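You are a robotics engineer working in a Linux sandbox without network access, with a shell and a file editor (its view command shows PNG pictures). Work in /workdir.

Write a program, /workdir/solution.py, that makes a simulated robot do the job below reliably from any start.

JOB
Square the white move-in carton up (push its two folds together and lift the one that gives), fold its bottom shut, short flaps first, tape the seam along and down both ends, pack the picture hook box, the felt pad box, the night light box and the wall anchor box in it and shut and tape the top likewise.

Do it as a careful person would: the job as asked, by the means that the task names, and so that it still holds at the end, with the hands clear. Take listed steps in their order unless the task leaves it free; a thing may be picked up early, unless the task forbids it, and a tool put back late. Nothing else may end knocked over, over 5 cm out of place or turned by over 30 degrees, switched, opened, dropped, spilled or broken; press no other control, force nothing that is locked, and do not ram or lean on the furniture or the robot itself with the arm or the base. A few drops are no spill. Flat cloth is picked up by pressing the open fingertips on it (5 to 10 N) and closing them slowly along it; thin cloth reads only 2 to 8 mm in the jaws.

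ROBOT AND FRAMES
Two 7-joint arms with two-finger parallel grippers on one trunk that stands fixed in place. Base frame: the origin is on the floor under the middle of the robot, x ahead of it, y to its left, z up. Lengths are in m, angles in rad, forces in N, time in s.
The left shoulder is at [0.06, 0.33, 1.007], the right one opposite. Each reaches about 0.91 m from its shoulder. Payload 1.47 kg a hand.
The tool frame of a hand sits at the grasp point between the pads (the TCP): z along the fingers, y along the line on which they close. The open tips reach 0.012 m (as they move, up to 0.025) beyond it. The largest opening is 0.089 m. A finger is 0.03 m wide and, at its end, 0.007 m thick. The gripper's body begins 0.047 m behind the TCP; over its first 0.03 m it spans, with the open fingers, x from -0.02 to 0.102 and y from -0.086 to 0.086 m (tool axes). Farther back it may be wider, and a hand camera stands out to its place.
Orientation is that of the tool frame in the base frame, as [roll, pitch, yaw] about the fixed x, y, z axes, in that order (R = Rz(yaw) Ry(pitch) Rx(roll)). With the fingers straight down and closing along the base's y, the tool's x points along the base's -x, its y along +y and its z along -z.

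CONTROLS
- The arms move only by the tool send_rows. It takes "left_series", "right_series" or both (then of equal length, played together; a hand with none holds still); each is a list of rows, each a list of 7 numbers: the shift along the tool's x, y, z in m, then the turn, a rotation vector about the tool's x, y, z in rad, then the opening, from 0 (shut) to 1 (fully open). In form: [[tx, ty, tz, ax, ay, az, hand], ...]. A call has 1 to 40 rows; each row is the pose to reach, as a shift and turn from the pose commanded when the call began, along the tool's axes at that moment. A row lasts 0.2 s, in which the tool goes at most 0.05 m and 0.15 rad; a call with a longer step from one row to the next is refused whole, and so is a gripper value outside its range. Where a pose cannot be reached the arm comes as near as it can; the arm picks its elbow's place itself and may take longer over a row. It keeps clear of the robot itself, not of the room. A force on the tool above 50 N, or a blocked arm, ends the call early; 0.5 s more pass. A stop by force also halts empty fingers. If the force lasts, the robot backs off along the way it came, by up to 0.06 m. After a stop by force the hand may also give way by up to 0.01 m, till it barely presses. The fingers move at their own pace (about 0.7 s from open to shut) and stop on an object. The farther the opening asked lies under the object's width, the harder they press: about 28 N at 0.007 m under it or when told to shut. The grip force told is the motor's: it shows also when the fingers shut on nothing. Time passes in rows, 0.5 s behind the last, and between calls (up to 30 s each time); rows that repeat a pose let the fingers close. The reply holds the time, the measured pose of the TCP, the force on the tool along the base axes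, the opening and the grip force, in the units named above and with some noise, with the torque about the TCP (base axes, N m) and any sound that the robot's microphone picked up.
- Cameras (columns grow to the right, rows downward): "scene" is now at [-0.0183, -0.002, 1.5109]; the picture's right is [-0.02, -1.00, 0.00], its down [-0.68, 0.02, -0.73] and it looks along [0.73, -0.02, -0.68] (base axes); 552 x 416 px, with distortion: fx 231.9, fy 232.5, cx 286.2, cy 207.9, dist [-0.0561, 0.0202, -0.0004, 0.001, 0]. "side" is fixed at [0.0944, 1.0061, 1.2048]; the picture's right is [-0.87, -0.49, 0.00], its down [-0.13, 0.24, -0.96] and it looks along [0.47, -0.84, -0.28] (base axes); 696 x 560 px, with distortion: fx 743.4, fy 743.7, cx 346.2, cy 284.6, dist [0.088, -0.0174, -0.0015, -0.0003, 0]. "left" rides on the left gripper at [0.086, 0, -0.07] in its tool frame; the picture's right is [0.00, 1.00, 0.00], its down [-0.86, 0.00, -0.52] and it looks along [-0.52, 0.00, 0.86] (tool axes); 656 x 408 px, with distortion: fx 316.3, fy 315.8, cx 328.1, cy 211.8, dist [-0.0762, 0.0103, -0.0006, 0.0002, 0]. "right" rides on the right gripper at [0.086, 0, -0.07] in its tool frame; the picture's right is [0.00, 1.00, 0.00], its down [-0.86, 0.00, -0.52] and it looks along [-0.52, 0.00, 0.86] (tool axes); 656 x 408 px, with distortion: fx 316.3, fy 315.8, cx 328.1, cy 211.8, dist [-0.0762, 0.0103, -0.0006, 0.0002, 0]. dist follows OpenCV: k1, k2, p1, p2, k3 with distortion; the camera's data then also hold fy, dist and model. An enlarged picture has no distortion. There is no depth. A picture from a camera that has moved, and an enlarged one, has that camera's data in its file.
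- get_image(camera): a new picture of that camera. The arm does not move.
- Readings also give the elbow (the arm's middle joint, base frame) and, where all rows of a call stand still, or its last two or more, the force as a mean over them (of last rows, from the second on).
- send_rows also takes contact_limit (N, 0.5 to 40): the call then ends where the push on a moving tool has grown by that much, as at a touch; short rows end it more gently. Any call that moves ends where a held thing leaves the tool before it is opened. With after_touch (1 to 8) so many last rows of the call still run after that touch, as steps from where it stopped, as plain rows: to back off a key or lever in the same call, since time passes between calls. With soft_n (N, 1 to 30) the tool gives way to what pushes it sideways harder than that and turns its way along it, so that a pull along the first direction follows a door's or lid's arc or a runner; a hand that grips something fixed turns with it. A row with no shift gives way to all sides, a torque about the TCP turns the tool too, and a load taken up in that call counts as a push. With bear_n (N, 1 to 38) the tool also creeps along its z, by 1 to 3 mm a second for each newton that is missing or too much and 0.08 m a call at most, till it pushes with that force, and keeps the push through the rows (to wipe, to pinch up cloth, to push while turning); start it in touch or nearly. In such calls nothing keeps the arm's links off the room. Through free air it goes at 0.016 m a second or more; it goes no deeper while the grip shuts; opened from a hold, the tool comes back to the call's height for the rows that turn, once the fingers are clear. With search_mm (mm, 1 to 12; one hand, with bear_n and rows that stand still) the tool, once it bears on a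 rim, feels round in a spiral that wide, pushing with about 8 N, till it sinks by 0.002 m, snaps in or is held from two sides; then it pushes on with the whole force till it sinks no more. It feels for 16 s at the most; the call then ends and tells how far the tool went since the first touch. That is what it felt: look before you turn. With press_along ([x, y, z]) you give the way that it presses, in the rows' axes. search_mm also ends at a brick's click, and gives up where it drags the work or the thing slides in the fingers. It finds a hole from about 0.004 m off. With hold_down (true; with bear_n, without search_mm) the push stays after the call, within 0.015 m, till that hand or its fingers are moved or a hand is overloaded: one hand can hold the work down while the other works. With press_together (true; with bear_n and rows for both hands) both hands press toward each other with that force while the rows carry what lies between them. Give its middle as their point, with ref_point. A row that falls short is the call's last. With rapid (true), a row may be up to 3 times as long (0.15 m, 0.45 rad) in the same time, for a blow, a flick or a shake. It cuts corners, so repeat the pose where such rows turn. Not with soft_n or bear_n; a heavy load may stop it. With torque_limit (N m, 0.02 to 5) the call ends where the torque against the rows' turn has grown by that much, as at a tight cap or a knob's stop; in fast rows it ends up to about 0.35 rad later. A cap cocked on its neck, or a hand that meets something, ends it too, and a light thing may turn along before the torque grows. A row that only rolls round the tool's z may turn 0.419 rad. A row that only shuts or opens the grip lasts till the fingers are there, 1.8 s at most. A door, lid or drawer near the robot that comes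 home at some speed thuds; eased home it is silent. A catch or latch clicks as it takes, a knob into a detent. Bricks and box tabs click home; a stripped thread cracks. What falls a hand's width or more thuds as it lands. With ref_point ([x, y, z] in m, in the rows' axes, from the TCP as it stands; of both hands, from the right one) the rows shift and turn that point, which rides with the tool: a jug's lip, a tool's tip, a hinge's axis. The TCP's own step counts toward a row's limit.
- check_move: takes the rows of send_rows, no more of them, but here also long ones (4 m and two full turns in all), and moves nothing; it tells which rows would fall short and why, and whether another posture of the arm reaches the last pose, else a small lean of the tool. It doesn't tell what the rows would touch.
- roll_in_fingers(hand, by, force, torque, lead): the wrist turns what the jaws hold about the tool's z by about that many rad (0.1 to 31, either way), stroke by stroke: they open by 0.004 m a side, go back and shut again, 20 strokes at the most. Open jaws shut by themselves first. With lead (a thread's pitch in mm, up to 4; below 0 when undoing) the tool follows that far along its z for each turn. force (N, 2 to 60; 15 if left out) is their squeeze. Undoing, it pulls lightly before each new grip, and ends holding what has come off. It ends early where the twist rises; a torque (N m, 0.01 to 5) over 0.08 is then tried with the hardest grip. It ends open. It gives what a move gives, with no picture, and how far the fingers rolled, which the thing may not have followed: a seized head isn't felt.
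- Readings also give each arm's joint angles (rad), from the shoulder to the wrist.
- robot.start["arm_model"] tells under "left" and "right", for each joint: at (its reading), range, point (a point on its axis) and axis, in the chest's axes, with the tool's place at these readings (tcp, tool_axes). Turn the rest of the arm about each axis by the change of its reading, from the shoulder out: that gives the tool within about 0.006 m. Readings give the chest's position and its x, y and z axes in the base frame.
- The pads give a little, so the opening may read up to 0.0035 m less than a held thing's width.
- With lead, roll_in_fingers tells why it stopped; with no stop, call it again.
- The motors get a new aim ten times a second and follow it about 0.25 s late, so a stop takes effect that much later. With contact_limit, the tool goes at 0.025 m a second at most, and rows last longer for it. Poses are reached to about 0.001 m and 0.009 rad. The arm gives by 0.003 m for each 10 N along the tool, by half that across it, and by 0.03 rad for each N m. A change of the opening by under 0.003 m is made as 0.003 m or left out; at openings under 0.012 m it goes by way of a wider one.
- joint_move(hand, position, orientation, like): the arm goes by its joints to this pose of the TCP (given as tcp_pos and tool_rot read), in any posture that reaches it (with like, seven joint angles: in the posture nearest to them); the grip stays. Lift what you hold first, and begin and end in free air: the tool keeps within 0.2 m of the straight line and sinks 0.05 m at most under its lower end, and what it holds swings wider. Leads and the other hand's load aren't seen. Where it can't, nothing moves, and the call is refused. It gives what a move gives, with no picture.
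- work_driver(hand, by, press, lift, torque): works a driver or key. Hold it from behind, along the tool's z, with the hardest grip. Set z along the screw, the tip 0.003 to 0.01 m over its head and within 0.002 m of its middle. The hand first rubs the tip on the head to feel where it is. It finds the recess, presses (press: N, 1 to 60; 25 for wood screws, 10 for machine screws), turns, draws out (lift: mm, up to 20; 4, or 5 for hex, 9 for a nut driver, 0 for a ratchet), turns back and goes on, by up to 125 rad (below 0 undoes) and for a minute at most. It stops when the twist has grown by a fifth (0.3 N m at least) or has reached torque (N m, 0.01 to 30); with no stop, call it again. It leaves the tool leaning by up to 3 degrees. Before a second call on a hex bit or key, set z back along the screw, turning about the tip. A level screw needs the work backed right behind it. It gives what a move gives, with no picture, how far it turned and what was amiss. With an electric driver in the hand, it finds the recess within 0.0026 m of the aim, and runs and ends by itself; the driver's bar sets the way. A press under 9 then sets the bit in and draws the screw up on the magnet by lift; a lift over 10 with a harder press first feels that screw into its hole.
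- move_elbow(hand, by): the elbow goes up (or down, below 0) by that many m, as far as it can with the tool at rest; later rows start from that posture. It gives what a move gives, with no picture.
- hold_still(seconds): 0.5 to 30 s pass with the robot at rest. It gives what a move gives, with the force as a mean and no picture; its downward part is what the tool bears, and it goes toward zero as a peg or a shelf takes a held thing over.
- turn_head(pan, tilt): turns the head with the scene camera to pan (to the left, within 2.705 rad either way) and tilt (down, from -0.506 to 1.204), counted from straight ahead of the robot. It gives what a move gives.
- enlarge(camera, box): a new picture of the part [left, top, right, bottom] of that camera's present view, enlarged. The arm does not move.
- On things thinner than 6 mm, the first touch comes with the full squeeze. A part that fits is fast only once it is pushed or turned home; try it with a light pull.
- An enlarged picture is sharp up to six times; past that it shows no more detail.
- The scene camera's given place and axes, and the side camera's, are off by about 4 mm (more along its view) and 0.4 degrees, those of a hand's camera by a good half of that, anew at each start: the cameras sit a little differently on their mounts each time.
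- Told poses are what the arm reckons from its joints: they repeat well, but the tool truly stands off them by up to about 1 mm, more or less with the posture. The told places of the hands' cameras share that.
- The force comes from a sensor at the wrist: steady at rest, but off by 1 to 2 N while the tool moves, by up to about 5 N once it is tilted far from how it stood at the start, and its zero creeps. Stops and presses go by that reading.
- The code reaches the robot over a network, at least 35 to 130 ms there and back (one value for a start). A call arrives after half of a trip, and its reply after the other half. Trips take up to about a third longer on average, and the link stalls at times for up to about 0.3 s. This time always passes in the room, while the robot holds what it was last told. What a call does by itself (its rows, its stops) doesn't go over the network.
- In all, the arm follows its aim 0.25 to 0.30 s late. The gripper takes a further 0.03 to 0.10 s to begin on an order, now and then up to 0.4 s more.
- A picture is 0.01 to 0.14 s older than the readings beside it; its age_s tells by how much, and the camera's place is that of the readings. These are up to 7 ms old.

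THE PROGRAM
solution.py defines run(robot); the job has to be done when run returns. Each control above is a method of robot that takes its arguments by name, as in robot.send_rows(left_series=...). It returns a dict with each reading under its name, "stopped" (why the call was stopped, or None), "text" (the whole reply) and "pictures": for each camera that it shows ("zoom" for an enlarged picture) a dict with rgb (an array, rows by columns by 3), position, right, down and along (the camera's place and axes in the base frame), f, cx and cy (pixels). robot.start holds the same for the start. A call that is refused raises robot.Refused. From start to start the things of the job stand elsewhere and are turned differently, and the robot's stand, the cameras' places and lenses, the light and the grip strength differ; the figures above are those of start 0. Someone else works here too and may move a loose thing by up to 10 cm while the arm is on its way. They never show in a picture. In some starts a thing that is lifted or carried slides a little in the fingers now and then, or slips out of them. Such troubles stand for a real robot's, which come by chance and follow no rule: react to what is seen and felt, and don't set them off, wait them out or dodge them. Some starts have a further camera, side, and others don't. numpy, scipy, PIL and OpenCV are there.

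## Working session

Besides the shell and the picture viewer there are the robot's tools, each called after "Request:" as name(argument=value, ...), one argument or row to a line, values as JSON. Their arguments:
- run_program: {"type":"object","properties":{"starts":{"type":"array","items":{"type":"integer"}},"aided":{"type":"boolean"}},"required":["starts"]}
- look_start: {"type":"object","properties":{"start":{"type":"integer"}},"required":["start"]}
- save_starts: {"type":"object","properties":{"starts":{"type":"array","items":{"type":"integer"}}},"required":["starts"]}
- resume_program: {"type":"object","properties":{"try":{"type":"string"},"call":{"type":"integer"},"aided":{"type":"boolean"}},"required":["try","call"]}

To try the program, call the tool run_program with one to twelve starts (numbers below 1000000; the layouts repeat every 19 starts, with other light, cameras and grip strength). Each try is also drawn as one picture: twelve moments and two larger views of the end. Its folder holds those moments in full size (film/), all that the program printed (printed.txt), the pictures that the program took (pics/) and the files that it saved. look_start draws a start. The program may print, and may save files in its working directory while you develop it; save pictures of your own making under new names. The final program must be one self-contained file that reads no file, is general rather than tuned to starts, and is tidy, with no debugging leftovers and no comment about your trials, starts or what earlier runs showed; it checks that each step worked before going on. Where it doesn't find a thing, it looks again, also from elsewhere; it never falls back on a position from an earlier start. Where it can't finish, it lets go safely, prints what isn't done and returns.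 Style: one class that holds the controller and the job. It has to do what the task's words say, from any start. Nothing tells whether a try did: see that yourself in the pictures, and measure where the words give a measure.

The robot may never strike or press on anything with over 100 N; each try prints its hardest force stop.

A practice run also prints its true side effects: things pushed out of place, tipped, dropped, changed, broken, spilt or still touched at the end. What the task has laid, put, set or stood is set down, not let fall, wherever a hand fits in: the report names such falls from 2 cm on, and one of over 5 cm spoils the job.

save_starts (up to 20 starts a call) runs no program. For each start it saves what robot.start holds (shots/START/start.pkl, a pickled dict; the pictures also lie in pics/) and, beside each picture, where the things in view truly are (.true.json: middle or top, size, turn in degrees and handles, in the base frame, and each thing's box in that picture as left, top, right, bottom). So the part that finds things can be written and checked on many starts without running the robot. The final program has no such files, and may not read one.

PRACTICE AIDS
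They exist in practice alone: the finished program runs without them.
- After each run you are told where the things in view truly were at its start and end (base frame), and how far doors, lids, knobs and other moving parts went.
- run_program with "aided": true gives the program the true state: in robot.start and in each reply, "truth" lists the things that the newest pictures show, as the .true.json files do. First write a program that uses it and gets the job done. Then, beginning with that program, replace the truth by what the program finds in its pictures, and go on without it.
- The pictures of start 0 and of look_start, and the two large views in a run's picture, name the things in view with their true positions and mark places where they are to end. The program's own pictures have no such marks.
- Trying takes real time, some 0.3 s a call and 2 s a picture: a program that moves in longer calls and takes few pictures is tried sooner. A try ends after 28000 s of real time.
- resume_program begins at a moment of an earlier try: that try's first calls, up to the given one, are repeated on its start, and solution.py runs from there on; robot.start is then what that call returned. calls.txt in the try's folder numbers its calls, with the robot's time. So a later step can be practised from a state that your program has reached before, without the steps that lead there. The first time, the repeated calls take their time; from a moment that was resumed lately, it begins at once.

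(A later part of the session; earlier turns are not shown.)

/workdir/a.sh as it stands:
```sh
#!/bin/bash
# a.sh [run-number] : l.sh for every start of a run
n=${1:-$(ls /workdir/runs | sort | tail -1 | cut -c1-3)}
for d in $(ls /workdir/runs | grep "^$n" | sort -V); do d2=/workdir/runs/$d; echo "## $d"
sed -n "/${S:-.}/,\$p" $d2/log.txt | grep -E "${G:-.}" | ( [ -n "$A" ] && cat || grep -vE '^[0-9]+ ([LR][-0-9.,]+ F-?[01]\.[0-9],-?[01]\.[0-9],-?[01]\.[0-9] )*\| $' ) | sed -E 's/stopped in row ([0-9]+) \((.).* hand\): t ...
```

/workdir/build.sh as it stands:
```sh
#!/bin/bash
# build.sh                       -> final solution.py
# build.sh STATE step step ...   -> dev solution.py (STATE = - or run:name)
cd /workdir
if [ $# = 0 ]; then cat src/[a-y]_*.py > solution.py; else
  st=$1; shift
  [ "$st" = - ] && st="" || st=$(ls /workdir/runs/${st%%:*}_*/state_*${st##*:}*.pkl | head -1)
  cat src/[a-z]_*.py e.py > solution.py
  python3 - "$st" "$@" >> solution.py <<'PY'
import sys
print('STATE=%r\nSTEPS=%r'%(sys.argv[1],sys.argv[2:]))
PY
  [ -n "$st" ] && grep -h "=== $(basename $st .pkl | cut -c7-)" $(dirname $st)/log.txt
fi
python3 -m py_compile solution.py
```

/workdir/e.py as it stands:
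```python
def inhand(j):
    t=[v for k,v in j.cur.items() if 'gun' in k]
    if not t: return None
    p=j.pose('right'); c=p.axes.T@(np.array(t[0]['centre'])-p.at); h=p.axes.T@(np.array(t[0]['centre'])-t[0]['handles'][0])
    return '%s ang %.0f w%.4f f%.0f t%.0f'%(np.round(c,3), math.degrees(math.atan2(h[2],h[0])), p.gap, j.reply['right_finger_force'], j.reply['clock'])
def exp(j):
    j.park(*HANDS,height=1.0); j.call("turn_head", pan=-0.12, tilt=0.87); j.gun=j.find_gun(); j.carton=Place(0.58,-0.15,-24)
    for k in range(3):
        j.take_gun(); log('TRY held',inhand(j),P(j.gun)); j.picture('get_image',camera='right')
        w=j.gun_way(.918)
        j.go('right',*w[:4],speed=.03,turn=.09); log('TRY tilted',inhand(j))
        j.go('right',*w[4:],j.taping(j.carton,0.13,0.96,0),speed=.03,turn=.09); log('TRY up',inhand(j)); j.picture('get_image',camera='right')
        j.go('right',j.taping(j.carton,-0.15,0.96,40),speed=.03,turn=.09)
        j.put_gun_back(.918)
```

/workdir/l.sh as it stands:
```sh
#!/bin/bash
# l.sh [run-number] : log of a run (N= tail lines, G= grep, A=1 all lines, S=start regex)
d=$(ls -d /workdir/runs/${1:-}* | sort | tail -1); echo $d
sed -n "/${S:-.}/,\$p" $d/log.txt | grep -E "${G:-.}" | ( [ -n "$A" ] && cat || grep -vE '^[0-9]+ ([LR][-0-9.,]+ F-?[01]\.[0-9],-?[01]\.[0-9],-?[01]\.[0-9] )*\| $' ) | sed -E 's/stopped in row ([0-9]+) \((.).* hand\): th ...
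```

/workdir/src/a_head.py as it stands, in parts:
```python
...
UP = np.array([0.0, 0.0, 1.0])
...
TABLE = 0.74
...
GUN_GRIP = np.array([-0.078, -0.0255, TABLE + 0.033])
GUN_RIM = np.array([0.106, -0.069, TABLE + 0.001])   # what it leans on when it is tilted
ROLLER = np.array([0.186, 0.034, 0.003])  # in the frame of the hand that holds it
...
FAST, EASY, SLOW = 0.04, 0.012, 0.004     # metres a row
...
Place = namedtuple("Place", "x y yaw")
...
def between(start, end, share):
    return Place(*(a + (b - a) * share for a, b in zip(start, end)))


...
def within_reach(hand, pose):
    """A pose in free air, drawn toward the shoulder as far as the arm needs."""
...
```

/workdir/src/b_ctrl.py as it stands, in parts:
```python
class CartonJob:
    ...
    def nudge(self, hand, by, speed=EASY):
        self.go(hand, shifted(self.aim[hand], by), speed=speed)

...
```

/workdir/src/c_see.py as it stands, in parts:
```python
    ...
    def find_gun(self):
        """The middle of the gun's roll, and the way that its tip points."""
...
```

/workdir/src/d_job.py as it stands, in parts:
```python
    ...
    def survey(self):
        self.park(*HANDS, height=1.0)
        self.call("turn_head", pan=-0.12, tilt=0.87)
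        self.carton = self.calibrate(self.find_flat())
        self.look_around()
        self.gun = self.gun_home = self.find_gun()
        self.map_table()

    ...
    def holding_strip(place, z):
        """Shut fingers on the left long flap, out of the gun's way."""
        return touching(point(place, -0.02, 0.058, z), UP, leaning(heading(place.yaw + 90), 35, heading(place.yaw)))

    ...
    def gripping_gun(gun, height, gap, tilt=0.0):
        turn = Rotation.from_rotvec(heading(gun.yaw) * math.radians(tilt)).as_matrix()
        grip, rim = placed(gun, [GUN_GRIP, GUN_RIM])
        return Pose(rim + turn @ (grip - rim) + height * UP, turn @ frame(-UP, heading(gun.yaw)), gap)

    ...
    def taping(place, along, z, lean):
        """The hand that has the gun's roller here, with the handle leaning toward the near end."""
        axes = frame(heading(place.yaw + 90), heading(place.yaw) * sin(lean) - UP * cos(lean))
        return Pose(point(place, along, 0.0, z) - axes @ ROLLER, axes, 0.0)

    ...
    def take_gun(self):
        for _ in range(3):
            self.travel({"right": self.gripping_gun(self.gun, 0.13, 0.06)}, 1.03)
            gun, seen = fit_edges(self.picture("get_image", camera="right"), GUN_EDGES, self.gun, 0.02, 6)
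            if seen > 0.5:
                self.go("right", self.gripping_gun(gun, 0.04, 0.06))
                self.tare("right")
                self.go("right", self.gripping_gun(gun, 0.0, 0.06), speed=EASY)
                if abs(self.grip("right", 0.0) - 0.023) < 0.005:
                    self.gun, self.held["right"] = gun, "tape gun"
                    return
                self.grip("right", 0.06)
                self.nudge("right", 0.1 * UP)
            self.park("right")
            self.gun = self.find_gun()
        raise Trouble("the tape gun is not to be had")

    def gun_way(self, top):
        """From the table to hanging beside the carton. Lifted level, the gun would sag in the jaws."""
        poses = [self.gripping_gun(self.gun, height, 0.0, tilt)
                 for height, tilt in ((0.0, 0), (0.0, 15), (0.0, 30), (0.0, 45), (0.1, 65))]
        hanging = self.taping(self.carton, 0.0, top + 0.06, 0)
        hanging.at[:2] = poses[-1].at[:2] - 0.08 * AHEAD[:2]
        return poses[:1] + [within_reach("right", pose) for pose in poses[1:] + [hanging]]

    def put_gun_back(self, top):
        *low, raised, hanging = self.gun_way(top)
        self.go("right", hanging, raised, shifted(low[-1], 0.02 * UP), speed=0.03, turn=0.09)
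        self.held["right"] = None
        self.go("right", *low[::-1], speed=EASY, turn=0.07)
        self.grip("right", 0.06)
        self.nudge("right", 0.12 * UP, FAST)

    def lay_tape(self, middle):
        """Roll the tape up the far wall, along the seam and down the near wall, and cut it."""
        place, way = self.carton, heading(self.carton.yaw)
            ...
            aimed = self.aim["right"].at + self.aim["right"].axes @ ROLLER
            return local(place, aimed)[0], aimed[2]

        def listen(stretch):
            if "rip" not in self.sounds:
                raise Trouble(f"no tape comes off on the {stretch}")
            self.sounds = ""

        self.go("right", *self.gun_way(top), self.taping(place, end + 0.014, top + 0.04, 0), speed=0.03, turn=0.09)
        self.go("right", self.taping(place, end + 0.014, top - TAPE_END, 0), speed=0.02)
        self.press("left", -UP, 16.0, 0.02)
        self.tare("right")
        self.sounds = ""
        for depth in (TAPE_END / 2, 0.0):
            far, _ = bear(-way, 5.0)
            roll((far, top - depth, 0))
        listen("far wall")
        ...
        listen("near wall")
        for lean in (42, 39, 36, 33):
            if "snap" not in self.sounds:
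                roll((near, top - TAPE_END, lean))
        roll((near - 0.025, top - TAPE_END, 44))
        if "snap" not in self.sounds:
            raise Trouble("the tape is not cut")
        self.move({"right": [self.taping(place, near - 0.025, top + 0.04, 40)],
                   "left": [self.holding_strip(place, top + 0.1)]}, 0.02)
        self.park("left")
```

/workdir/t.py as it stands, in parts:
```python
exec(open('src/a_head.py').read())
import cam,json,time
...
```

Request:
run_program(
  starts=[0,5,15],
  aided=true,
)

```text
start 0: the program ran to its end; ended at 27 s after 17 calls; force stops 0; side effects: mk gun is still touched; picture: runs/050_start0/film.png
truly, at the start (base frame, m): white move-in carton middle [0.69, -0.23, 0.742], turned -90.0 degrees; picture hook box middle [0.805, 0.281, 0.766], turned -172.0 degrees; white move-in carton inside top [0.645, -0.23, 0.818], turned -90.0 degrees; felt pad box middle [0.69, 0.264, 0.763], turned -172.0 degrees; night light box middle [0.82, 0.182, 0.768], turned -172.0 degrees; wall anchor box middle [0.705, 0.165, 0.765], turned -172.0 degrees; white move-in carton left bottom flap middle [0.605, -0.195, 0.748], turned to 0.0 degrees (shut 90.0, open 0.0); white move-in carton front bottom flap middle [0.601, -0.23, 0.742], turned to 0.0 degrees (shut 90.0, open 0.0); white move-in carton back bottom flap middle [0.601, -0.38, 0.751], turned to 0.0 degrees (shut 90.0, open 0.0); white move-in carton right bottom flap middle [0.605, -0.415, 0.744], turned to -0.0 degrees (shut 90.0, open 0.0); white move-in carton left wall middle [0.69, -0.195, 0.748], turned to 2.0 degrees (shut 90.0, open 0.0); white move-in carton back wall middle [0.69, -0.38, 0.751], turned to 178.0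 degrees (shut 90.0, open 0.0); white move-in carton left top flap middle [0.775, -0.195, 0.748], turned to 0.0 degrees (shut 90.0, open 0.0); white move-in carton front top flap middle [0.779, -0.23, 0.742], turned to 0.0 degrees (shut 90.0, open 0.0); white move-in carton back top flap middle [0.779, -0.38, 0.751], turned to 0.0 degrees (shut 90.0, open 0.0); spares board middle [0.755, 0.223, 0.744], turned -172.0 degrees
truly, at the end (base frame, m): white move-in carton middle [0.69, -0.23, 0.742], turned -90.0 degrees; picture hook box middle [0.805, 0.281, 0.766], turned -172.0 degrees; white move-in carton inside top [0.645, -0.23, 0.818], turned -90.0 degrees; felt pad box middle [0.69, 0.264, 0.763], turned -172.0 degrees; night light box middle [0.82, 0.182, 0.768], turned -172.0 degrees; wall anchor box middle [0.705, 0.165, 0.765], turned -172.0 degrees; red tape gun middle [0.607, -0.586, 0.95], turned -7.0 degrees; white move-in carton right bottom flap middle [0.605, -0.415, 0.744], turned to -0.0 degrees (shut 90.0, open 0.0); white move-in carton back bottom flap middle [0.601, -0.38, 0.751], turned to 0.0 degrees (shut 90.0, open 0.0); white move-in carton back wall middle [0.69, -0.38, 0.751], turned to 178.0 degrees (shut 90.0, open 0.0); white move-in carton back top flap middle [0.779, -0.38, 0.751], turned to 0.0 degrees (shut 90.0, open 0.0); white move-in carton front bottom flap middle [0.601, -0.23, 0.742], turned to 0.0 degrees (shut 90.0, open 0.0); white move-in carton left bottom flap middle [0.605, -0.195, 0.748], turned to 0.0 degrees (shut 90.0, open 0.0)
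truly, parts that move: white move-in carton left bottom flap turns from 90 (shut) to 0 (open) degrees: 0 at the start, 0 to 0 on the way, 0 at the end; white move-in carton front bottom flap turns from 90 (shut) to 0 (open) degrees: 0 at the start, 0 to 0 on the way, 0 at the end; white move-in carton back bottom flap turns from 90 (shut) to 0 (open) degrees: 0 at the start, 0 to 0 on the way, 0 at the end; white move-in carton right bottom flap turns from 90 (shut) to 0 (open) degrees: -0 at the start, -0 to -0 on the way, -0 at the end; white move-in carton left wall turns from 90 (shut) to 0 (open) degrees: 2 at the start, 2 to 2 on the way, 2 at the end; white move-in carton back wall turns from 90 (shut) to 0 (open) degrees: 178 at the start, 178 to 178 on the way, 178 at the end; white move-in carton left top flap turns from 90 (shut) to 0 (open) degrees: 0 at the start, 0 to 0 on the way, 0 at the end; white move-in carton front top flap turns from 90 (shut) to 0 (open) degrees: 0 at the start, 0 to 0 on the way, 0 at the end

start 5: the program ran to its end; ended at 28 s after 18 calls; force stops 0; side effects: mk gun is still touched; picture: runs/050_start5/film.png
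truly, at the start (base frame, m): picture hook box middle [0.794, 0.209, 0.766], turned -127.0 degrees; white move-in carton inside top [0.591, -0.152, 0.818], turned -87.0 degrees; felt pad box middle [0.724, 0.117, 0.763], turned -127.0 degrees; night light box middle [0.874, 0.149, 0.768], turned -127.0 degrees; wall anchor box middle [0.804, 0.056, 0.765], turned -127.0 degrees; white move-in carton back bottom flap middle [0.554, -0.304, 0.751], turned to 0.0 degrees (shut 90.0, open 0.0); white move-in carton right bottom flap middle [0.559, -0.339, 0.744], turned to -0.0 degrees (shut 90.0, open 0.0); white move-in carton front bottom flap middle [0.547, -0.154, 0.742], turned to 0.0 degrees (shut 90.0, open 0.0); white move-in carton left bottom flap middle [0.549, -0.119, 0.748], turned to 0.0 degrees (shut 90.0, open 0.0); white move-in carton back wall middle [0.643, -0.3, 0.751], turned to 178.0 degrees (shut 90.0, open 0.0); white move-in carton right wall middle [0.644, -0.335, 0.744], turned to 2.0 degrees (shut 90.0, open 0.0); white move-in carton left wall middle [0.634, -0.115, 0.748], turned to 2.0 degrees (shut 90.0, open 0.0)
truly, at the end (base frame, m): white move-in carton middle [0.635, -0.15, 0.742], turned -87.0 degrees; picture hook box middle [0.794, 0.209, 0.766], turned -127.0 degrees; white move-in carton inside top [0.591, -0.152, 0.818], turned -87.0 degrees; felt pad box middle [0.724, 0.117, 0.763], turned -127.0 degrees; night light box middle [0.874, 0.149, 0.768], turned -127.0 degrees; wall anchor box middle [0.804, 0.056, 0.765], turned -127.0 degrees; red tape gun middle [0.577, -0.614, 0.953], turned -8.0 degrees; white move-in carton right bottom flap middle [0.559, -0.339, 0.744], turned to -0.0 degrees (shut 90.0, open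 0.0); white move-in carton right wall middle [0.644, -0.335, 0.744], turned to 2.0 degrees (shut 90.0, open 0.0); white move-in carton back bottom flap middle [0.554, -0.304, 0.751], turned to 0.0 degrees (shut 90.0, open 0.0); white move-in carton back wall middle [0.643, -0.3, 0.751], turned to 178.0 degrees (shut 90.0, open 0.0); white move-in carton right top flap middle [0.729, -0.33, 0.744], turned to -0.0 degrees (shut 90.0, open 0.0); white move-in carton back top flap middle [0.731, -0.295, 0.751], turned to 0.0 degrees (shut 90.0, open 0.0)
truly, parts that move: white move-in carton back bottom flap turns from 90 (shut) to 0 (open) degrees: 0 at the start, 0 to 0 on the way, 0 at the end; white move-in carton right bottom flap turns from 90 (shut) to 0 (open) degrees: -0 at the start, -0 to -0 on the way, -0 at the end; white move-in carton front bottom flap turns from 90 (shut) to 0 (open) degrees: 0 at the start, 0 to 0 on the way, 0 at the end; white move-in carton left bottom flap turns from 90 (shut) to 0 (open) degrees: 0 at the start, 0 to 0 on the way, 0 at the end; white move-in carton back wall turns from 90 (shut) to 0 (open) degrees: 178 at the start, 178 to 178 on the way, 178 at the end; white move-in carton right wall turns from 90 (shut) to 0 (open) degrees: 2 at the start, 2 to 2 on the way, 2 at the end; white move-in carton left wall turns from 90 (shut) to 0 (open) degrees: 2 at the start, 2 to 2 on the way, 2 at the end; white move-in carton right top flap turns from 90 (shut) to 0 (open) degrees: -0 at the start, -0 to -0 on the way, -0 at the end

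start 15: the program ran to its end; ended at 26 s after 18 calls; force stops 0; side effects: mk gun is still touched; picture: runs/050_start15/film.png
truly, at the start (base frame, m): white move-in carton middle [0.709, -0.347, 0.742], turned 90.0 degrees; picture hook box middle [0.682, 0.032, 0.766], turned 79.0 degrees; white move-in carton inside top [0.754, -0.347, 0.818], turned 90.0 degrees; felt pad box middle [0.704, 0.145, 0.763], turned 79.0 degrees; night light box middle [0.584, 0.05, 0.768], turned 79.0 degrees; wall anchor box middle [0.606, 0.164, 0.765], turned 79.0 degrees; spares board middle [0.644, 0.098, 0.744], turned 79.0 degrees; white move-in carton back top flap middle [0.62, -0.197, 0.751], turned to 0.0 degrees (shut 90.0, open 0.0); white move-in carton right top flap middle [0.624, -0.162, 0.744], turned to -0.0 degrees (shut 90.0, open 0.0); white move-in carton front top flap middle [0.62, -0.347, 0.742], turned to 0.0 degrees (shut 90.0, open 0.0); white move-in carton left top flap middle [0.624, -0.382, 0.748], turned to 0.0 degrees (shut 90.0, open 0.0); white move-in carton back wall middle [0.709, -0.197, 0.751], turned to 178.0 degrees (shut 90.0, open 0.0)
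truly, at the end (base frame, m): white move-in carton middle [0.709, -0.347, 0.742], turned 90.0 degrees; picture hook box middle [0.682, 0.032, 0.766], turned 79.0 degrees; white move-in carton inside top [0.754, -0.347, 0.818], turned 90.0 degrees; felt pad box middle [0.704, 0.145, 0.763], turned 79.0 degrees; night light box middle [0.584, 0.05, 0.768], turned 79.0 degrees; wall anchor box middle [0.606, 0.164, 0.765], turned 79.0 degrees; red tape gun middle [0.605, -0.636, 0.809], turned -2.0 degrees; white move-in carton left top flap middle [0.624, -0.382, 0.748], turned to 0.0 degrees (shut 90.0, open 0.0); white move-in carton left wall middle [0.709, -0.382, 0.748], turned to 2.0 degrees (shut 90.0, open 0.0); white move-in carton front top flap middle [0.62, -0.347, 0.742], turned to 0.0 degrees (shut 90.0, open 0.0); white move-in carton left bottom flap middle [0.794, -0.382, 0.748], turned to 0.0 degrees (shut 90.0, open 0.0); white move-in carton front bottom flap middle [0.798, -0.347, 0.742], turned to 0.0 degrees (shut 90.0, open 0.0)
truly, parts that move: white move-in carton back top flap turns from 90 (shut) to 0 (open) degrees: 0 at the start, 0 to 0 on the way, 0 at the end; white move-in carton right top flap turns from 90 (shut) to 0 (open) degrees: -0 at the start, -0 to -0 on the way, -0 at the end; white move-in carton front top flap turns from 90 (shut) to 0 (open) degrees: 0 at the start, 0 to 0 on the way, 0 at the end; white move-in carton left top flap turns from 90 (shut) to 0 (open) degrees: 0 at the start, 0 to 0 on the way, 0 at the end; white move-in carton back wall turns from 90 (shut) to 0 (open) degrees: 178 at the start, 178 to 178 on the way, 178 at the end; white move-in carton left wall turns from 90 (shut) to 0 (open) degrees: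 2 at the start, 2 to 2 on the way, 2 at the end; white move-in carton left bottom flap turns from 90 (shut) to 0 (open) degrees: 0 at the start, 0 to 0 on the way, 0 at the end; white move-in carton front bottom flap turns from 90 (shut) to 0 (open) degrees: 0 at the start, 0 to 0 on the way, 0 at the end
```

```bash
cd /workdir; G='TRY|File|reach|heard' W=170 ./a.sh
```

```text
## 050_start0
1 L0.379,0.288,1.061 F-0.1,0.0,0.0 R0.402,-0.365,1.040 F0.2,0.1,0.2 right hand out of reach, approached as far as the arm can: row 13 (row 13: the arm would meet the robo
TRY held [ 0.043 -0.016  0.005] ang 0 w0.0220 f27 t21 (0.7543,-0.5628,0.7)
TRY tilted [ 0.043 -0.017  0.004] ang -1 w0.0220 f28 t24
16 R0.561,-0.591,0.950 F1.3,3.6,4.0 w0.0220 right hand out of reach, approached as far as the arm can: row 9 (row 9: the arm is stretched; short by 0.014 m and 0.087 rad)
File "solution.py", line 1253, in exp File "solution.py", line 452, in go File "solution.py", line 444, in move <run_path>.OutOfReach: right hand out of reach, approached
## 050_start5
1 L0.388,0.579,1.036 F0.3,-0.8,0.3 R0.372,-0.382,1.082 F-0.2,-0.3,-0.1 right hand out of reach, approached as far as the arm can: row 14 (row 14: the arm would meet the r
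TRY held [ 0.045 -0.018  0.005] ang 0 w0.0219 f21 t22 (0.7508,-0.6135,0.6)
TRY tilted [ 0.045 -0.017  0.004] ang -1 w0.0219 f21 t25
16 R0.529,-0.615,0.941 F-0.2,-1.9,5.0 w0.0219 right hand out of reach, approached as far as the arm can: row 8 (row 8: the arm is stretched; short by 0.008 m and 0.035 ra
17 R0.528,-0.618,0.952 F0.1,-1.7,4.9 w0.0219 right hand out of reach, approached as far as the arm can: row 2 (row 2: the arm is stretched; short by 0.01 m and 0.07 rad) 
File "solution.py", line 1253, in exp File "solution.py", line 452, in go File "solution.py", line 444, in move <run_path>.OutOfReach: right hand out of reach, approached
## 050_start15
1 L0.381,0.270,1.061 F0.1,0.1,-0.1 R0.352,-0.383,1.064 F0.2,-0.1,-0.3 right hand out of reach, approached as far as the arm can: row 15 (row 15: the arm would meet the ro
TRY held [ 0.043 -0.017  0.004] ang 0 w0.0220 f28 t21 (0.7535,-0.6670,0.3)
TRY tilted [ 0.045 -0.017  0.01 ] ang -3 w0.0220 f28 t24
16 R0.560,-0.656,0.804 F2.3,-0.1,2.4 w0.0220 right hand out of reach, approached as far as the arm can: row 1 (row 1: the arm is stretched; short by 0.01 m and 0.017 rad)
17 R0.561,-0.655,0.804 F2.2,-0.5,2.5 w0.0220 right hand out of reach, approached as far as the arm can: row 1 (row 1: the arm is stretched; short by 0.019 m and 0.035 rad
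File "solution.py", line 1253, in exp File "solution.py", line 452, in go File "solution.py", line 444, in move <run_path>.OutOfReach: right hand out of reach, approached
```

```bash
cd /workdir; python3 - <<'E'
p='src/d_job.py'; s=open(p).read()
i=s.index("    def gun_way"); k=s.index("    def put_gun_back")
s=s[:i]+'''    def gun_way(self, place, top):
        """From lying at a place to hanging by the carton. Lifted level, the gun would sag in the jaws."""
        nearer = Place(min(place.x, 0.67), max(place.y, -0.55), -35.0)
        poses = [self.gripping_gun(between(place, nearer, share), height, 0.0, tilt) for share, height, tilt in (
            (0.0, 0.0, 0), (0.1, 0.001, 0), (0.7, 0.001, 0), (0.8, 0.001, 15), (0.9, 0.001, 30), (1.0, 0.001, 45), (1.0, 0.1, 65))]
        return poses + [self.taping(self.carton._replace(x=nearer.x - 0.09, y=nearer.y + 0.08), 0.0, top + 0.06, 0)]

'''+s[k:]
s=s.replace("*low, raised, hanging = self.gun_way(top)","*low, raised, hanging = self.gun_way(self.gun_home, top)").replace("*self.gun_way(top)","*self.gun_way(self.gun, top)")
s=s.replace('''        self.nudge("right", 0.12 * UP, FAST)

    def lay''','''        self.nudge("right", 0.12 * UP, FAST)
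        self.gun = self.gun_home

    def lay''')
open(p,'w').write(s)
p='e.py'; s=open(p).read()
s=s.replace("j.gun=j.find_gun()","j.gun=j.gun_home=j.find_gun()").replace("j.gun_way(.918)","j.gun_way(j.gun,.918)").replace("w[:4]","w[:6]").replace("w[4:]","w[6:]")
open(p,'w').write(s)
E
./build.sh - 'exp(j)'
```

```text
(no output)
```

Request:
run_program(
  starts=[5,15],
  aided=true,
)

```text
start 5: the program ran to its end; ended at 138 s after 56 calls; force stops 0; side effects: none; picture: runs/051_start5/film.png
truly, at the start (base frame, m): picture hook box middle [0.794, 0.209, 0.766], turned -127.0 degrees; white move-in carton inside top [0.591, -0.152, 0.818], turned -87.0 degrees; felt pad box middle [0.724, 0.117, 0.763], turned -127.0 degrees; night light box middle [0.874, 0.149, 0.768], turned -127.0 degrees; wall anchor box middle [0.804, 0.056, 0.765], turned -127.0 degrees; white move-in carton back bottom flap middle [0.554, -0.304, 0.751], turned to 0.0 degrees (shut 90.0, open 0.0); white move-in carton right bottom flap middle [0.559, -0.339, 0.744], turned to -0.0 degrees (shut 90.0, open 0.0); white move-in carton front bottom flap middle [0.547, -0.154, 0.742], turned to 0.0 degrees (shut 90.0, open 0.0); white move-in carton left bottom flap middle [0.549, -0.119, 0.748], turned to 0.0 degrees (shut 90.0, open 0.0); white move-in carton back wall middle [0.643, -0.3, 0.751], turned to 178.0 degrees (shut 90.0, open 0.0); white move-in carton right wall middle [0.644, -0.335, 0.744], turned to 2.0 degrees (shut 90.0, open 0.0); white move-in carton left wall middle [0.634, -0.115, 0.748], turned to 2.0 degrees (shut 90.0, open 0.0)
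truly, at the end (base frame, m): picture hook box middle [0.794, 0.209, 0.766], turned -127.0 degrees; white move-in carton inside top [0.591, -0.152, 0.818], turned -87.0 degrees; felt pad box middle [0.724, 0.117, 0.763], turned -127.0 degrees; night light box middle [0.874, 0.149, 0.768], turned -127.0 degrees; wall anchor box middle [0.804, 0.056, 0.765], turned -127.0 degrees; red tape gun middle [0.739, -0.629, 0.769], turned 1.0 degrees; white move-in carton right wall middle [0.644, -0.335, 0.744], turned to 2.0 degrees (shut 90.0, open 0.0); white move-in carton right top flap middle [0.729, -0.33, 0.744], turned to -0.0 degrees (shut 90.0, open 0.0); white move-in carton right bottom flap middle [0.559, -0.339, 0.744], turned to -0.0 degrees (shut 90.0, open 0.0); white move-in carton back wall middle [0.643, -0.3, 0.751], turned to 178.0 degrees (shut 90.0, open 0.0); white move-in carton back top flap middle [0.731, -0.295, 0.751], turned to 0.0 degrees (shut 90.0, open 0.0); orange crew t-shirt middle [1.041, -0.762, 0.786], its own corners (two of the hem, then the upper outer ends) [[1.083, -0.663, 0.742], [1.065, -0.695, 0.741], [1.001, -0.665, 0.771], [1.015, -0.666, 0.744]], the middle of its top edge [1.02, -0.82, 0.819], 12% lying open; white move-in carton back bottom flap middle [0.554, -0.304, 0.751], turned to 0.0 degrees (shut 90.0, open 0.0)
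truly, parts that move: white move-in carton back bottom flap turns from 90 (shut) to 0 (open) degrees: 0 at the start, 0 to 0 on the way, 0 at the end; white move-in carton right bottom flap turns from 90 (shut) to 0 (open) degrees: -0 at the start, -0 to -0 on the way, -0 at the end; white move-in carton front bottom flap turns from 90 (shut) to 0 (open) degrees: 0 at the start, 0 to 0 on the way, 0 at the end; white move-in carton left bottom flap turns from 90 (shut) to 0 (open) degrees: 0 at the start, 0 to 0 on the way, 0 at the end; white move-in carton back wall turns from 90 (shut) to 0 (open) degrees: 178 at the start, 178 to 178 on the way, 178 at the end; white move-in carton right wall turns from 90 (shut) to 0 (open) degrees: 2 at the start, 2 to 2 on the way, 2 at the end; white move-in carton left wall turns from 90 (shut) to 0 (open) degrees: 2 at the start, 2 to 2 on the way, 2 at the end; white move-in carton right top flap turns from 90 (shut) to 0 (open) degrees: -0 at the start, -0 to -0 on the way, -0 at the end

start 15: the program ran to its end; ended at 141 s after 56 calls; force stops 0; side effects: none; picture: runs/051_start15/film.png
truly, at the start (base frame, m): white move-in carton middle [0.709, -0.347, 0.742], turned 90.0 degrees; picture hook box middle [0.682, 0.032, 0.766], turned 79.0 degrees; white move-in carton inside top [0.754, -0.347, 0.818], turned 90.0 degrees; felt pad box middle [0.704, 0.145, 0.763], turned 79.0 degrees; night light box middle [0.584, 0.05, 0.768], turned 79.0 degrees; wall anchor box middle [0.606, 0.164, 0.765], turned 79.0 degrees; spares board middle [0.644, 0.098, 0.744], turned 79.0 degrees; white move-in carton back top flap middle [0.62, -0.197, 0.751], turned to 0.0 degrees (shut 90.0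, open 0.0); white move-in carton right top flap middle [0.624, -0.162, 0.744], turned to -0.0 degrees (shut 90.0, open 0.0); white move-in carton front top flap middle [0.62, -0.347, 0.742], turned to 0.0 degrees (shut 90.0, open 0.0); white move-in carton left top flap middle [0.624, -0.382, 0.748], turned to 0.0 degrees (shut 90.0, open 0.0); white move-in carton back wall middle [0.709, -0.197, 0.751], turned to 178.0 degrees (shut 90.0, open 0.0)
truly, at the end (base frame, m): white move-in carton middle [0.709, -0.347, 0.742], turned 90.0 degrees; picture hook box middle [0.682, 0.032, 0.766], turned 79.0 degrees; white move-in carton inside top [0.754, -0.347, 0.818], turned 90.0 degrees; felt pad box middle [0.704, 0.145, 0.763], turned 79.0 degrees; night light box middle [0.584, 0.05, 0.768], turned 79.0 degrees; wall anchor box middle [0.606, 0.164, 0.765], turned 79.0 degrees; red tape gun middle [0.716, -0.684, 0.769], turned 1.0 degrees; white move-in carton left wall middle [0.709, -0.382, 0.748], turned to 2.0 degrees (shut 90.0, open 0.0); white move-in carton left top flap middle [0.624, -0.382, 0.748], turned to 0.0 degrees (shut 90.0, open 0.0); white move-in carton left bottom flap middle [0.794, -0.382, 0.748], turned to 0.0 degrees (shut 90.0, open 0.0); white move-in carton front top flap middle [0.62, -0.347, 0.742], turned to 0.0 degrees (shut 90.0, open 0.0); white move-in carton front bottom flap middle [0.798, -0.347, 0.742], turned to 0.0 degrees (shut 90.0, open 0.0); orange crew t-shirt middle [1.041, -0.812, 0.786], its own corners (two of the hem, then the upper outer ends) [[1.083, -0.713, 0.742], [1.065, -0.745, 0.741], [1.001, -0.715, 0.771], [1.015, -0.716, 0.744]], the middle of its top edge [1.02, -0.87, 0.819], 12% lying open
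truly, parts that move: white move-in carton back top flap turns from 90 (shut) to 0 (open) degrees: 0 at the start, 0 to 0 on the way, 0 at the end; white move-in carton right top flap turns from 90 (shut) to 0 (open) degrees: -0 at the start, -0 to -0 on the way, -0 at the end; white move-in carton front top flap turns from 90 (shut) to 0 (open) degrees: 0 at the start, 0 to 0 on the way, 0 at the end; white move-in carton left top flap turns from 90 (shut) to 0 (open) degrees: 0 at the start, 0 to 0 on the way, 0 at the end; white move-in carton back wall turns from 90 (shut) to 0 (open) degrees: 178 at the start, 178 to 178 on the way, 178 at the end; white move-in carton left wall turns from 90 (shut) to 0 (open) degrees: 2 at the start, 2 to 2 on the way, 2 at the end; white move-in carton left bottom flap turns from 90 (shut) to 0 (open) degrees: 0 at the start, 0 to 0 on the way, 0 at the end; white move-in carton front bottom flap turns from 90 (shut) to 0 (open) degrees: 0 at the start, 0 to 0 on the way, 0 at the end
```

```bash
cd /workdir; G='TRY|File|reach|heard' W=250 ./a.sh
```

```text
## 051_start5
1 L0.388,0.578,1.037 F0.5,-0.3,0.2 R0.373,-0.382,1.081 F0.1,-0.2,-0.1 right hand out of reach, approached as far as the arm can: row 14 (row 14: the arm would meet the robot's body; short by 0.008 m and 0.087 rad) | pad=0.724,0.117,0.763/-127/0 ligh=
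TRY held [ 0.046 -0.017  0.004] ang -0 w0.0219 f21 t22 (0.7508,-0.6135,0.6)
TRY tilted [ 0.047 -0.018  0.005] ang 2 w0.0219 f21 t26
TRY up [ 0.047 -0.018  0.005] ang 2 w0.0219 f21 t34
TRY held [ 0.045 -0.017  0.004] ang -0 w0.0219 f20 t62 (0.7728,-0.6152,1.7)
TRY tilted [ 0.047 -0.018  0.006] ang 2 w0.0219 f21 t66
TRY up [ 0.046 -0.018  0.005] ang 2 w0.0219 f21 t74
TRY held [ 0.046 -0.018  0.003] ang -0 w0.0219 f21 t104 (0.7730,-0.6160,1.7)
TRY tilted [ 0.047 -0.018  0.005] ang 3 w0.0219 f21 t108
TRY up [ 0.047 -0.018  0.006] ang 3 w0.0219 f21 t116
## 051_start15
1 L0.381,0.270,1.061 F-0.2,0.1,0.0 R0.352,-0.383,1.064 F-0.1,-0.1,-0.1 right hand out of reach, approached as far as the arm can: row 15 (row 15: the arm would meet the robot's body; short by 0.012 m and 0.105 rad) | C=0.709,-0.347,0.742/90/0 pad=0.7
TRY held [ 0.042 -0.017  0.005] ang 0 w0.0220 f28 t23 (0.7545,-0.6666,0.4)
TRY tilted [ 0.043 -0.017  0.009] ang -2 w0.0220 f28 t26
TRY up [ 0.043 -0.017  0.009] ang -2 w0.0220 f28 t34
TRY held [ 0.043 -0.018  0.005] ang 0 w0.0220 f28 t65 (0.7467,-0.6744,1.2)
TRY tilted [ 0.043 -0.018  0.005] ang -0 w0.0220 f28 t68
TRY up [ 0.043 -0.018  0.005] ang 0 w0.0220 f27 t76
40 R0.670,-0.700,0.884 F-0.1,0.2,-0.7 right hand out of reach, approached as far as the arm can: row 3 (row 3: the arm is stretched; short by 0.011 m and 0.0 rad) | 
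TRY held [ 0.043 -0.017  0.003] ang 0 w0.0220 f28 t106 (0.7482,-0.6766,0.9)
TRY tilted [ 0.044 -0.017  0.003] ang -0 w0.0220 f28 t110
TRY up [ 0.044 -0.018  0.003] ang -0 w0.0220 f28 t118
```

```bash
cd /workdir; python3 - <<'E'
p='src/a_head.py'; s=open(p).read()
s=s.replace("[0.106, -0.069, TABLE + 0.001]","[0.106, -0.064, TABLE + 0.001]")
open(p,'w').write(s)
p='src/d_job.py'; s=open(p).read()
s=s.replace("self.gun = self.gun_home = self.find_gun()","self.gun = self.find_gun()")
s=s.replace('''self.gun, self.held["right"] = gun, "tape gun"''','''self.gun, self.gun_home, self.held["right"] = gun, self.gun_home or gun, "tape gun"''')
open(p,'w').write(s)
E
./build.sh 037:3_take 'j.gun_home=None;j.take_gun()' 'j.picture("get_image",camera="right")' 'j.lay_tape(ON_FLAPS)' 'j.put_gun_back(.9187)' 'j.park("right")' 'j.snap(point(j.carton,z=.88),.16)'
```

```text
=== 3_take_gun call 116 t=253 carton (0.6210,-0.1235,-26.7)
```

Request:
resume_program(
  try="037_start0",
  call=116,
  aided=true,
)

```text
start 0: the program ran to its end; ended at 273 s after 9 calls; force stops 0; side effects: mk carton back bottom is still touched; mk carton front bottom is still touched; picture: runs/052_start0/film.png
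truly, at the start (base frame, m): white move-in carton middle [0.69, -0.23, 0.742], turned -90.0 degrees; picture hook box middle [0.805, 0.281, 0.766], turned -172.0 degrees; white move-in carton inside top [0.645, -0.23, 0.818], turned -90.0 degrees; felt pad box middle [0.69, 0.264, 0.763], turned -172.0 degrees; night light box middle [0.82, 0.182, 0.768], turned -172.0 degrees; wall anchor box middle [0.705, 0.165, 0.765], turned -172.0 degrees; white move-in carton left bottom flap middle [0.605, -0.195, 0.748], turned to 0.0 degrees (shut 90.0, open 0.0); white move-in carton front bottom flap middle [0.601, -0.23, 0.742], turned to 0.0 degrees (shut 90.0, open 0.0); white move-in carton back bottom flap middle [0.601, -0.38, 0.751], turned to 0.0 degrees (shut 90.0, open 0.0); white move-in carton right bottom flap middle [0.605, -0.415, 0.744], turned to -0.0 degrees (shut 90.0, open 0.0); white move-in carton left wall middle [0.69, -0.195, 0.748], turned to 2.0 degrees (shut 90.0, open 0.0); white move-in carton back wall middle [0.69, -0.38, 0.751], turned to 178.0 degrees (shut 90.0, open 0.0); white move-in carton left top flap middle [0.775, -0.195, 0.748], turned to 0.0 degrees (shut 90.0, open 0.0); white move-in carton front top flap middle [0.779, -0.23, 0.742], turned to 0.0 degrees (shut 90.0, open 0.0); white move-in carton back top flap middle [0.779, -0.38, 0.751], turned to 0.0 degrees (shut 90.0, open 0.0); spares board middle [0.755, 0.223, 0.744], turned -172.0 degrees
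truly, at the end (base frame, m): white move-in carton middle [0.589, -0.192, 0.866], turned -26.0 degrees; picture hook box middle [0.805, 0.281, 0.766], turned -172.0 degrees; white move-in carton inside top [0.622, -0.123, 0.911], turned -26.0 degrees; felt pad box middle [0.69, 0.264, 0.763], turned -172.0 degrees; night light box middle [0.82, 0.182, 0.768], turned -172.0 degrees; wall anchor box middle [0.705, 0.165, 0.765], turned -172.0 degrees; white move-in carton left bottom flap middle [0.558, -0.094, 0.908], turned to 97.4 degrees (shut 90.0, open 0.0); white move-in carton front bottom flap middle [0.605, -0.158, 0.92], turned to 85.0 degrees (shut 90.0, open 0.0); white move-in carton back bottom flap middle [0.645, -0.091, 0.92], turned to 86.0 degrees (shut 90.0, open 0.0); white move-in carton left wall middle [0.525, -0.076, 0.866], turned to 87.4 degrees (shut 90.0, open 0.0); white move-in carton back wall middle [0.662, -0.057, 0.866], turned to 92.6 degrees (shut 90.0, open 0.0); white move-in carton right bottom flap middle [0.692, -0.155, 0.913], turned to 90.4 degrees (shut 90.0, open 0.0); white move-in carton left top flap middle [0.525, -0.076, 0.782], turned to -0.0 degrees (shut 90.0, open 0.0); white move-in carton front top flap middle [0.589, -0.192, 0.778], turned to 0.7 degrees (shut 90.0, open 0.0); white move-in carton back top flap middle [0.661, -0.058, 0.778], turned to 2.2 degrees (shut 90.0, open 0.0); red tape gun middle [0.739, -0.287, 0.769], turned -167.0 degrees
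truly, parts that move: white move-in carton left bottom flap turns from 90 (shut) to 0 (open) degrees: 0 at the start, 0 to 97.5 on the way, 97.4 at the end; white move-in carton front bottom flap turns from 90 (shut) to 0 (open) degrees: 0 at the start, 0 to 90.3 on the way, 85 at the end; white move-in carton back bottom flap turns from 90 (shut) to 0 (open) degrees: 0 at the start, 0 to 90.3 on the way, 86 at the end; white move-in carton right bottom flap turns from 90 (shut) to 0 (open) degrees: -0 at the start, -0 to 90.4 on the way, 90.4 at the end; white move-in carton left wall turns from 90 (shut) to 0 (open) degrees: 2 at the start, 2 to 87.6 on the way, 87.4 at the end; white move-in carton back wall turns from 90 (shut) to 0 (open) degrees: 178 at the start, 92.4 to 178 on the way, 92.6 at the end; white move-in carton left top flap turns from 90 (shut) to 0 (open) degrees: 0 at the start, 0 to 0 on the way, -0 at the end; white move-in carton front top flap turns from 90 (shut) to 0 (open) degrees: 0 at the start, 0 to 0.7 on the way, 0.7 at the end
```

```bash
cd /workdir; W=200 ./l.sh
```

```text
/workdir/runs/052_start0
=== 0_gun_home=None;take_gun call 116 t=253 carton (0.6210,-0.1235,-26.7)
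117 L0.567,-0.101,0.943 F2.4,-0.3,-14.0 w0.0612 R0.671,-0.587,0.904 F-0.1,-1.2,-0.9 | C=0.587,-0.193,0.866/-27/90 kbf=90 fbf=90 ftf=1 lbf=98 lw=88 rbf=90 pad=0.690,0.264,0.763/-172/0 ligh=0.820,0.182,
  fit 1 (0.7485,-0.5604,0.8) -> (0.7547,-0.5631,0.8) seen 0.70 0.2s
121 R0.677,-0.591,0.774 F-0.9,0.3,-2.5 w0.0220 | gun=0.720,-0.574,0.769/0/0
=== 1_picture call 121 t=262 carton (0.6210,-0.1235,-26.7)
=== 2_lay_tape call 122 t=262 carton (0.6210,-0.1235,-26.7)
123 R0.590,-0.518,1.058 F0.3,3.2,4.7 w0.0220 | 
124 L0.567,-0.100,0.948 F2.4,-1.2,-6.9 R0.689,-0.351,1.156 F-0.1,4.3,0.0 heard: thud LEFT-TOOL r | C=0.589,-0.192,0.866/-26/90 kbf=86 ktf=2 fbf=85 lbf=97 lw=87
File "solution.py", line 1119, in lay_tape File "solution.py", line 452, in go File "solution.py", line 448, in move <run_path>.Trouble: LEFT-TOOL r
=== fail call 124 t=272 carton (0.6210,-0.1235,-26.7)
```

```bash
cd /workdir
cp $(ls runs/052_start0/pics/*zoom.png | tail -1) v/a.png
```

```text
(no output)
```

View /workdir/v/a.png

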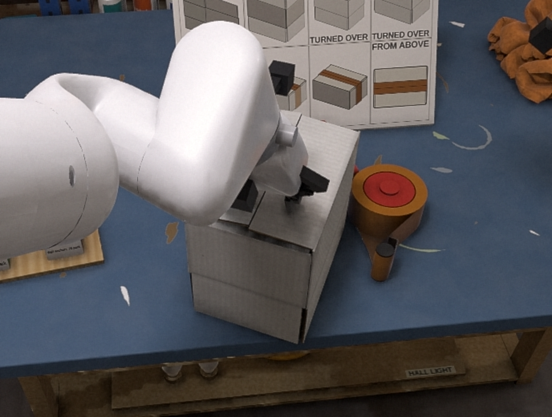

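Request:
resume_program(
  try="037_start0",
  call=116,
  aided=true,
)

```text
start 0: the program ran to its end; ended at 325 s after 43 calls; force stops 0; side effects: mk gun is still touched; picture: runs/053_start0/film.png
truly, at the start (base frame, m): white move-in carton middle [0.69, -0.23, 0.742], turned -90.0 degrees; picture hook box middle [0.805, 0.281, 0.766], turned -172.0 degrees; white move-in carton inside top [0.645, -0.23, 0.818], turned -90.0 degrees; felt pad box middle [0.69, 0.264, 0.763], turned -172.0 degrees; night light box middle [0.82, 0.182, 0.768], turned -172.0 degrees; wall anchor box middle [0.705, 0.165, 0.765], turned -172.0 degrees; white move-in carton left bottom flap middle [0.605, -0.195, 0.748], turned to 0.0 degrees (shut 90.0, open 0.0); white move-in carton front bottom flap middle [0.601, -0.23, 0.742], turned to 0.0 degrees (shut 90.0, open 0.0); white move-in carton back bottom flap middle [0.601, -0.38, 0.751], turned to 0.0 degrees (shut 90.0, open 0.0); white move-in carton right bottom flap middle [0.605, -0.415, 0.744], turned to -0.0 degrees (shut 90.0, open 0.0); white move-in carton left wall middle [0.69, -0.195, 0.748], turned to 2.0 degrees (shut 90.0, open 0.0); white move-in carton back wall middle [0.69, -0.38, 0.751], turned to 178.0 degrees (shut 90.0, open 0.0); white move-in carton left top flap middle [0.775, -0.195, 0.748], turned to 0.0 degrees (shut 90.0, open 0.0); white move-in carton front top flap middle [0.779, -0.23, 0.742], turned to 0.0 degrees (shut 90.0, open 0.0); white move-in carton back top flap middle [0.779, -0.38, 0.751], turned to 0.0 degrees (shut 90.0, open 0.0); spares board middle [0.755, 0.223, 0.744], turned -172.0 degrees
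truly, at the end (base frame, m): white move-in carton middle [0.589, -0.194, 0.866], turned -26.0 degrees; picture hook box middle [0.805, 0.281, 0.766], turned -172.0 degrees; white move-in carton inside top [0.622, -0.125, 0.911], turned -26.0 degrees; felt pad box middle [0.69, 0.264, 0.763], turned -172.0 degrees; night light box middle [0.82, 0.182, 0.768], turned -172.0 degrees; wall anchor box middle [0.705, 0.165, 0.765], turned -172.0 degrees; red tape gun middle [0.451, -0.039, 1.098], turned -29.0 degrees; white move-in carton back bottom flap middle [0.645, -0.093, 0.917], turned to 90.3 degrees (shut 90.0, open 0.0); white move-in carton left bottom flap middle [0.558, -0.095, 0.908], turned to 97.4 degrees (shut 90.0, open 0.0); white move-in carton front bottom flap middle [0.605, -0.16, 0.917], turned to 90.3 degrees (shut 90.0, open 0.0); white move-in carton back wall middle [0.661, -0.059, 0.866], turned to 92.4 degrees (shut 90.0, open 0.0); white move-in carton right bottom flap middle [0.692, -0.157, 0.913], turned to 90.1 degrees (shut 90.0, open 0.0); white move-in carton left wall middle [0.524, -0.077, 0.866], turned to 87.6 degrees (shut 90.0, open 0.0); white move-in carton right wall middle [0.726, -0.175, 0.866], turned to 87.6 degrees (shut 90.0, open 0.0); white move-in carton back top flap middle [0.661, -0.059, 0.778], turned to 1.4 degrees (shut 90.0, open 0.0); white move-in carton left top flap middle [0.524, -0.077, 0.782], turned to -0.0 degrees (shut 90.0, open 0.0)
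truly, parts that move: white move-in carton left bottom flap turns from 90 (shut) to 0 (open) degrees: 0 at the start, 0 to 97.5 on the way, 97.4 at the end; white move-in carton front bottom flap turns from 90 (shut) to 0 (open) degrees: 0 at the start, 0 to 90.3 on the way, 90.3 at the end; white move-in carton back bottom flap turns from 90 (shut) to 0 (open) degrees: 0 at the start, 0 to 90.3 on the way, 90.3 at the end; white move-in carton right bottom flap turns from 90 (shut) to 0 (open) degrees: -0 at the start, -0 to 90.3 on the way, 90.1 at the end; white move-in carton left wall turns from 90 (shut) to 0 (open) degrees: 2 at the start, 2 to 87.6 on the way, 87.6 at the end; white move-in carton back wall turns from 90 (shut) to 0 (open) degrees: 178 at the start, 92.4 to 178 on the way, 92.4 at the end; white move-in carton left top flap turns from 90 (shut) to 0 (open) degrees: 0 at the start, 0 to 0 on the way, -0 at the end; white move-in carton front top flap turns from 90 (shut) to 0 (open) degrees: 0 at the start, 0 to 0.7 on the way, 0.6 at the end
```

```bash
cd /workdir; S=2_lay W=200 ./l.sh
```

```text
/workdir/runs/053_start0
=== 2_lay_tape call 122 t=262 carton (0.6210,-0.1235,-26.7)
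123 R0.590,-0.519,1.059 F0.6,3.7,4.8 w0.0220 | 
124 R0.773,-0.203,1.146 F0.5,4.6,4.3 w0.0220 | 
125 R0.773,-0.204,1.045 F0.7,3.9,3.8 w0.0220 | 
126 R0.769,-0.202,1.046 F0.0,-0.1,0.9 w0.0220 | 
127 R0.765,-0.200,1.046 F-0.6,0.2,0.6 w0.0220 | 
128 R0.762,-0.199,1.045 F-2.9,1.3,0.8 w0.0220 | 
129 R0.761,-0.199,1.046 F-3.4,1.5,0.8 w0.0220 | 
130 R0.761,-0.199,1.046 F-3.7,1.9,0.8 w0.0220 | 
131 R0.760,-0.199,1.075 F-3.2,1.5,0.9 w0.0220 heard: rip | 
132 R0.760,-0.198,1.075 F-4.0,2.1,0.7 w0.0220 | 
133 R0.758,-0.197,1.108 F-3.6,1.8,-1.5 w0.0220 heard: rip | 
134 R0.745,-0.189,1.121 F-0.3,-0.1,0.7 w0.0220 | 
135 R0.745,-0.190,1.117 F-0.3,-0.2,0.3 w0.0220 | 
136 R0.745,-0.190,1.117 F-0.6,0.2,-4.3 w0.0220 | 
137 R0.745,-0.190,1.117 F-0.9,0.3,-7.0 w0.0220 | 
138 R0.721,-0.177,1.117 F-1.1,0.1,-6.7 w0.0220 heard: rip | 
139 R0.676,-0.154,1.117 F-0.9,-0.3,-7.2 w0.0220 heard: rip, rip | 
141 L0.635,-0.051,0.971 F0.4,0.5,0.4 | ktf=2
143 L0.635,-0.051,0.941 F2.1,-1.9,-7.4 | 
144 L0.635,-0.051,0.940 F4.4,-3.3,-13.5 | C=0.587,-0.194,0.866/-27/90
145 R0.472,-0.052,1.092 F-0.8,0.6,-7.5 w0.0220 heard: rip, rip, rip, rip, rip | ktf=1
146 R0.440,-0.036,1.081 F0.3,-0.2,-5.2 w0.0220 heard: rip | 
147 R0.425,-0.029,1.081 F-0.3,-0.1,-4.8 w0.0220 heard: rip | 
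148 R0.407,-0.020,1.067 F-0.2,-0.5,1.0 w0.0220 | 
149 R0.412,-0.022,1.068 F0.0,0.4,-0.1 w0.0220 | 
150 L0.635,-0.052,0.940 F2.6,-1.2,-13.2 R0.415,-0.023,1.068 F1.7,-0.7,0.0 w0.0220 | C=0.588,-0.195,0.866/-27/90
151 R0.417,-0.024,1.067 F3.1,-1.6,-0.3 w0.0220 | C=0.588,-0.195,0.866/-26/90
152 R0.419,-0.024,1.067 F3.4,-1.9,-0.2 w0.0224 heard: rip | C=0.589,-0.195,0.866/-26/90
153 L0.636,-0.052,0.940 F0.6,0.4,-12.7 R0.419,-0.025,1.067 F3.7,-2.4,-0.6 w0.0224 | 
154 R0.419,-0.025,1.042 F3.7,-1.8,-0.8 w0.0224 heard: rip | 
155 R0.419,-0.025,1.011 F4.0,-2.0,-0.6 w0.0224 heard: rip | 
156 R0.429,-0.030,1.018 F4.1,-2.1,0.5 w0.0224 heard: snap | C=0.590,-0.196,0.866/-26/90
157 R0.403,-0.017,1.016 F-0.2,0.2,-0.1 w0.0224 | 
158 L0.634,-0.050,1.022 F-0.2,-0.1,-0.3 R0.413,-0.023,1.122 F-0.2,0.3,-0.2 w0.0220 left hand out of reach, approached as far as the arm can: row 6 (row 6: the arm is stretched; short by 0.019 m and 0.
File "solution.py", line 1155, in lay_tape File "solution.py", line 444, in move <run_path>.OutOfReach: left hand out of reach, approached as far as the arm can: row 6 (row 6: the arm is stretched; sh
=== fail call 158 t=325 carton (0.6210,-0.1235,-26.7)
```

```bash
cd /workdir; python3 - <<'E'
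p='src/d_job.py'; s=open(p).read()
s=s.replace('''"left": [self.holding_strip(place, top + 0.1)]}, 0.02)''','''"left": [within_reach("left", self.holding_strip(place, top + 0.1))]}, 0.02)''')
open(p,'w').write(s)
E
./build.sh - survey make_room square_up stand_up swing_round 'j.fold_short_flaps(ON_FLAPS)' 'j.crease_short_flaps(156,10)' 'j.fold_long_flaps(ON_FLAPS)' 'j.take_gun()' 'j.find_carton(ON_FLAPS)' 'j.lay_tape(ON_FLAPS)' 'j.put_gun_back(.9187)' 'j.park("right")' 'j.snap(point(j.carton,z=.88),.16)'
```

```text
(no output)
```

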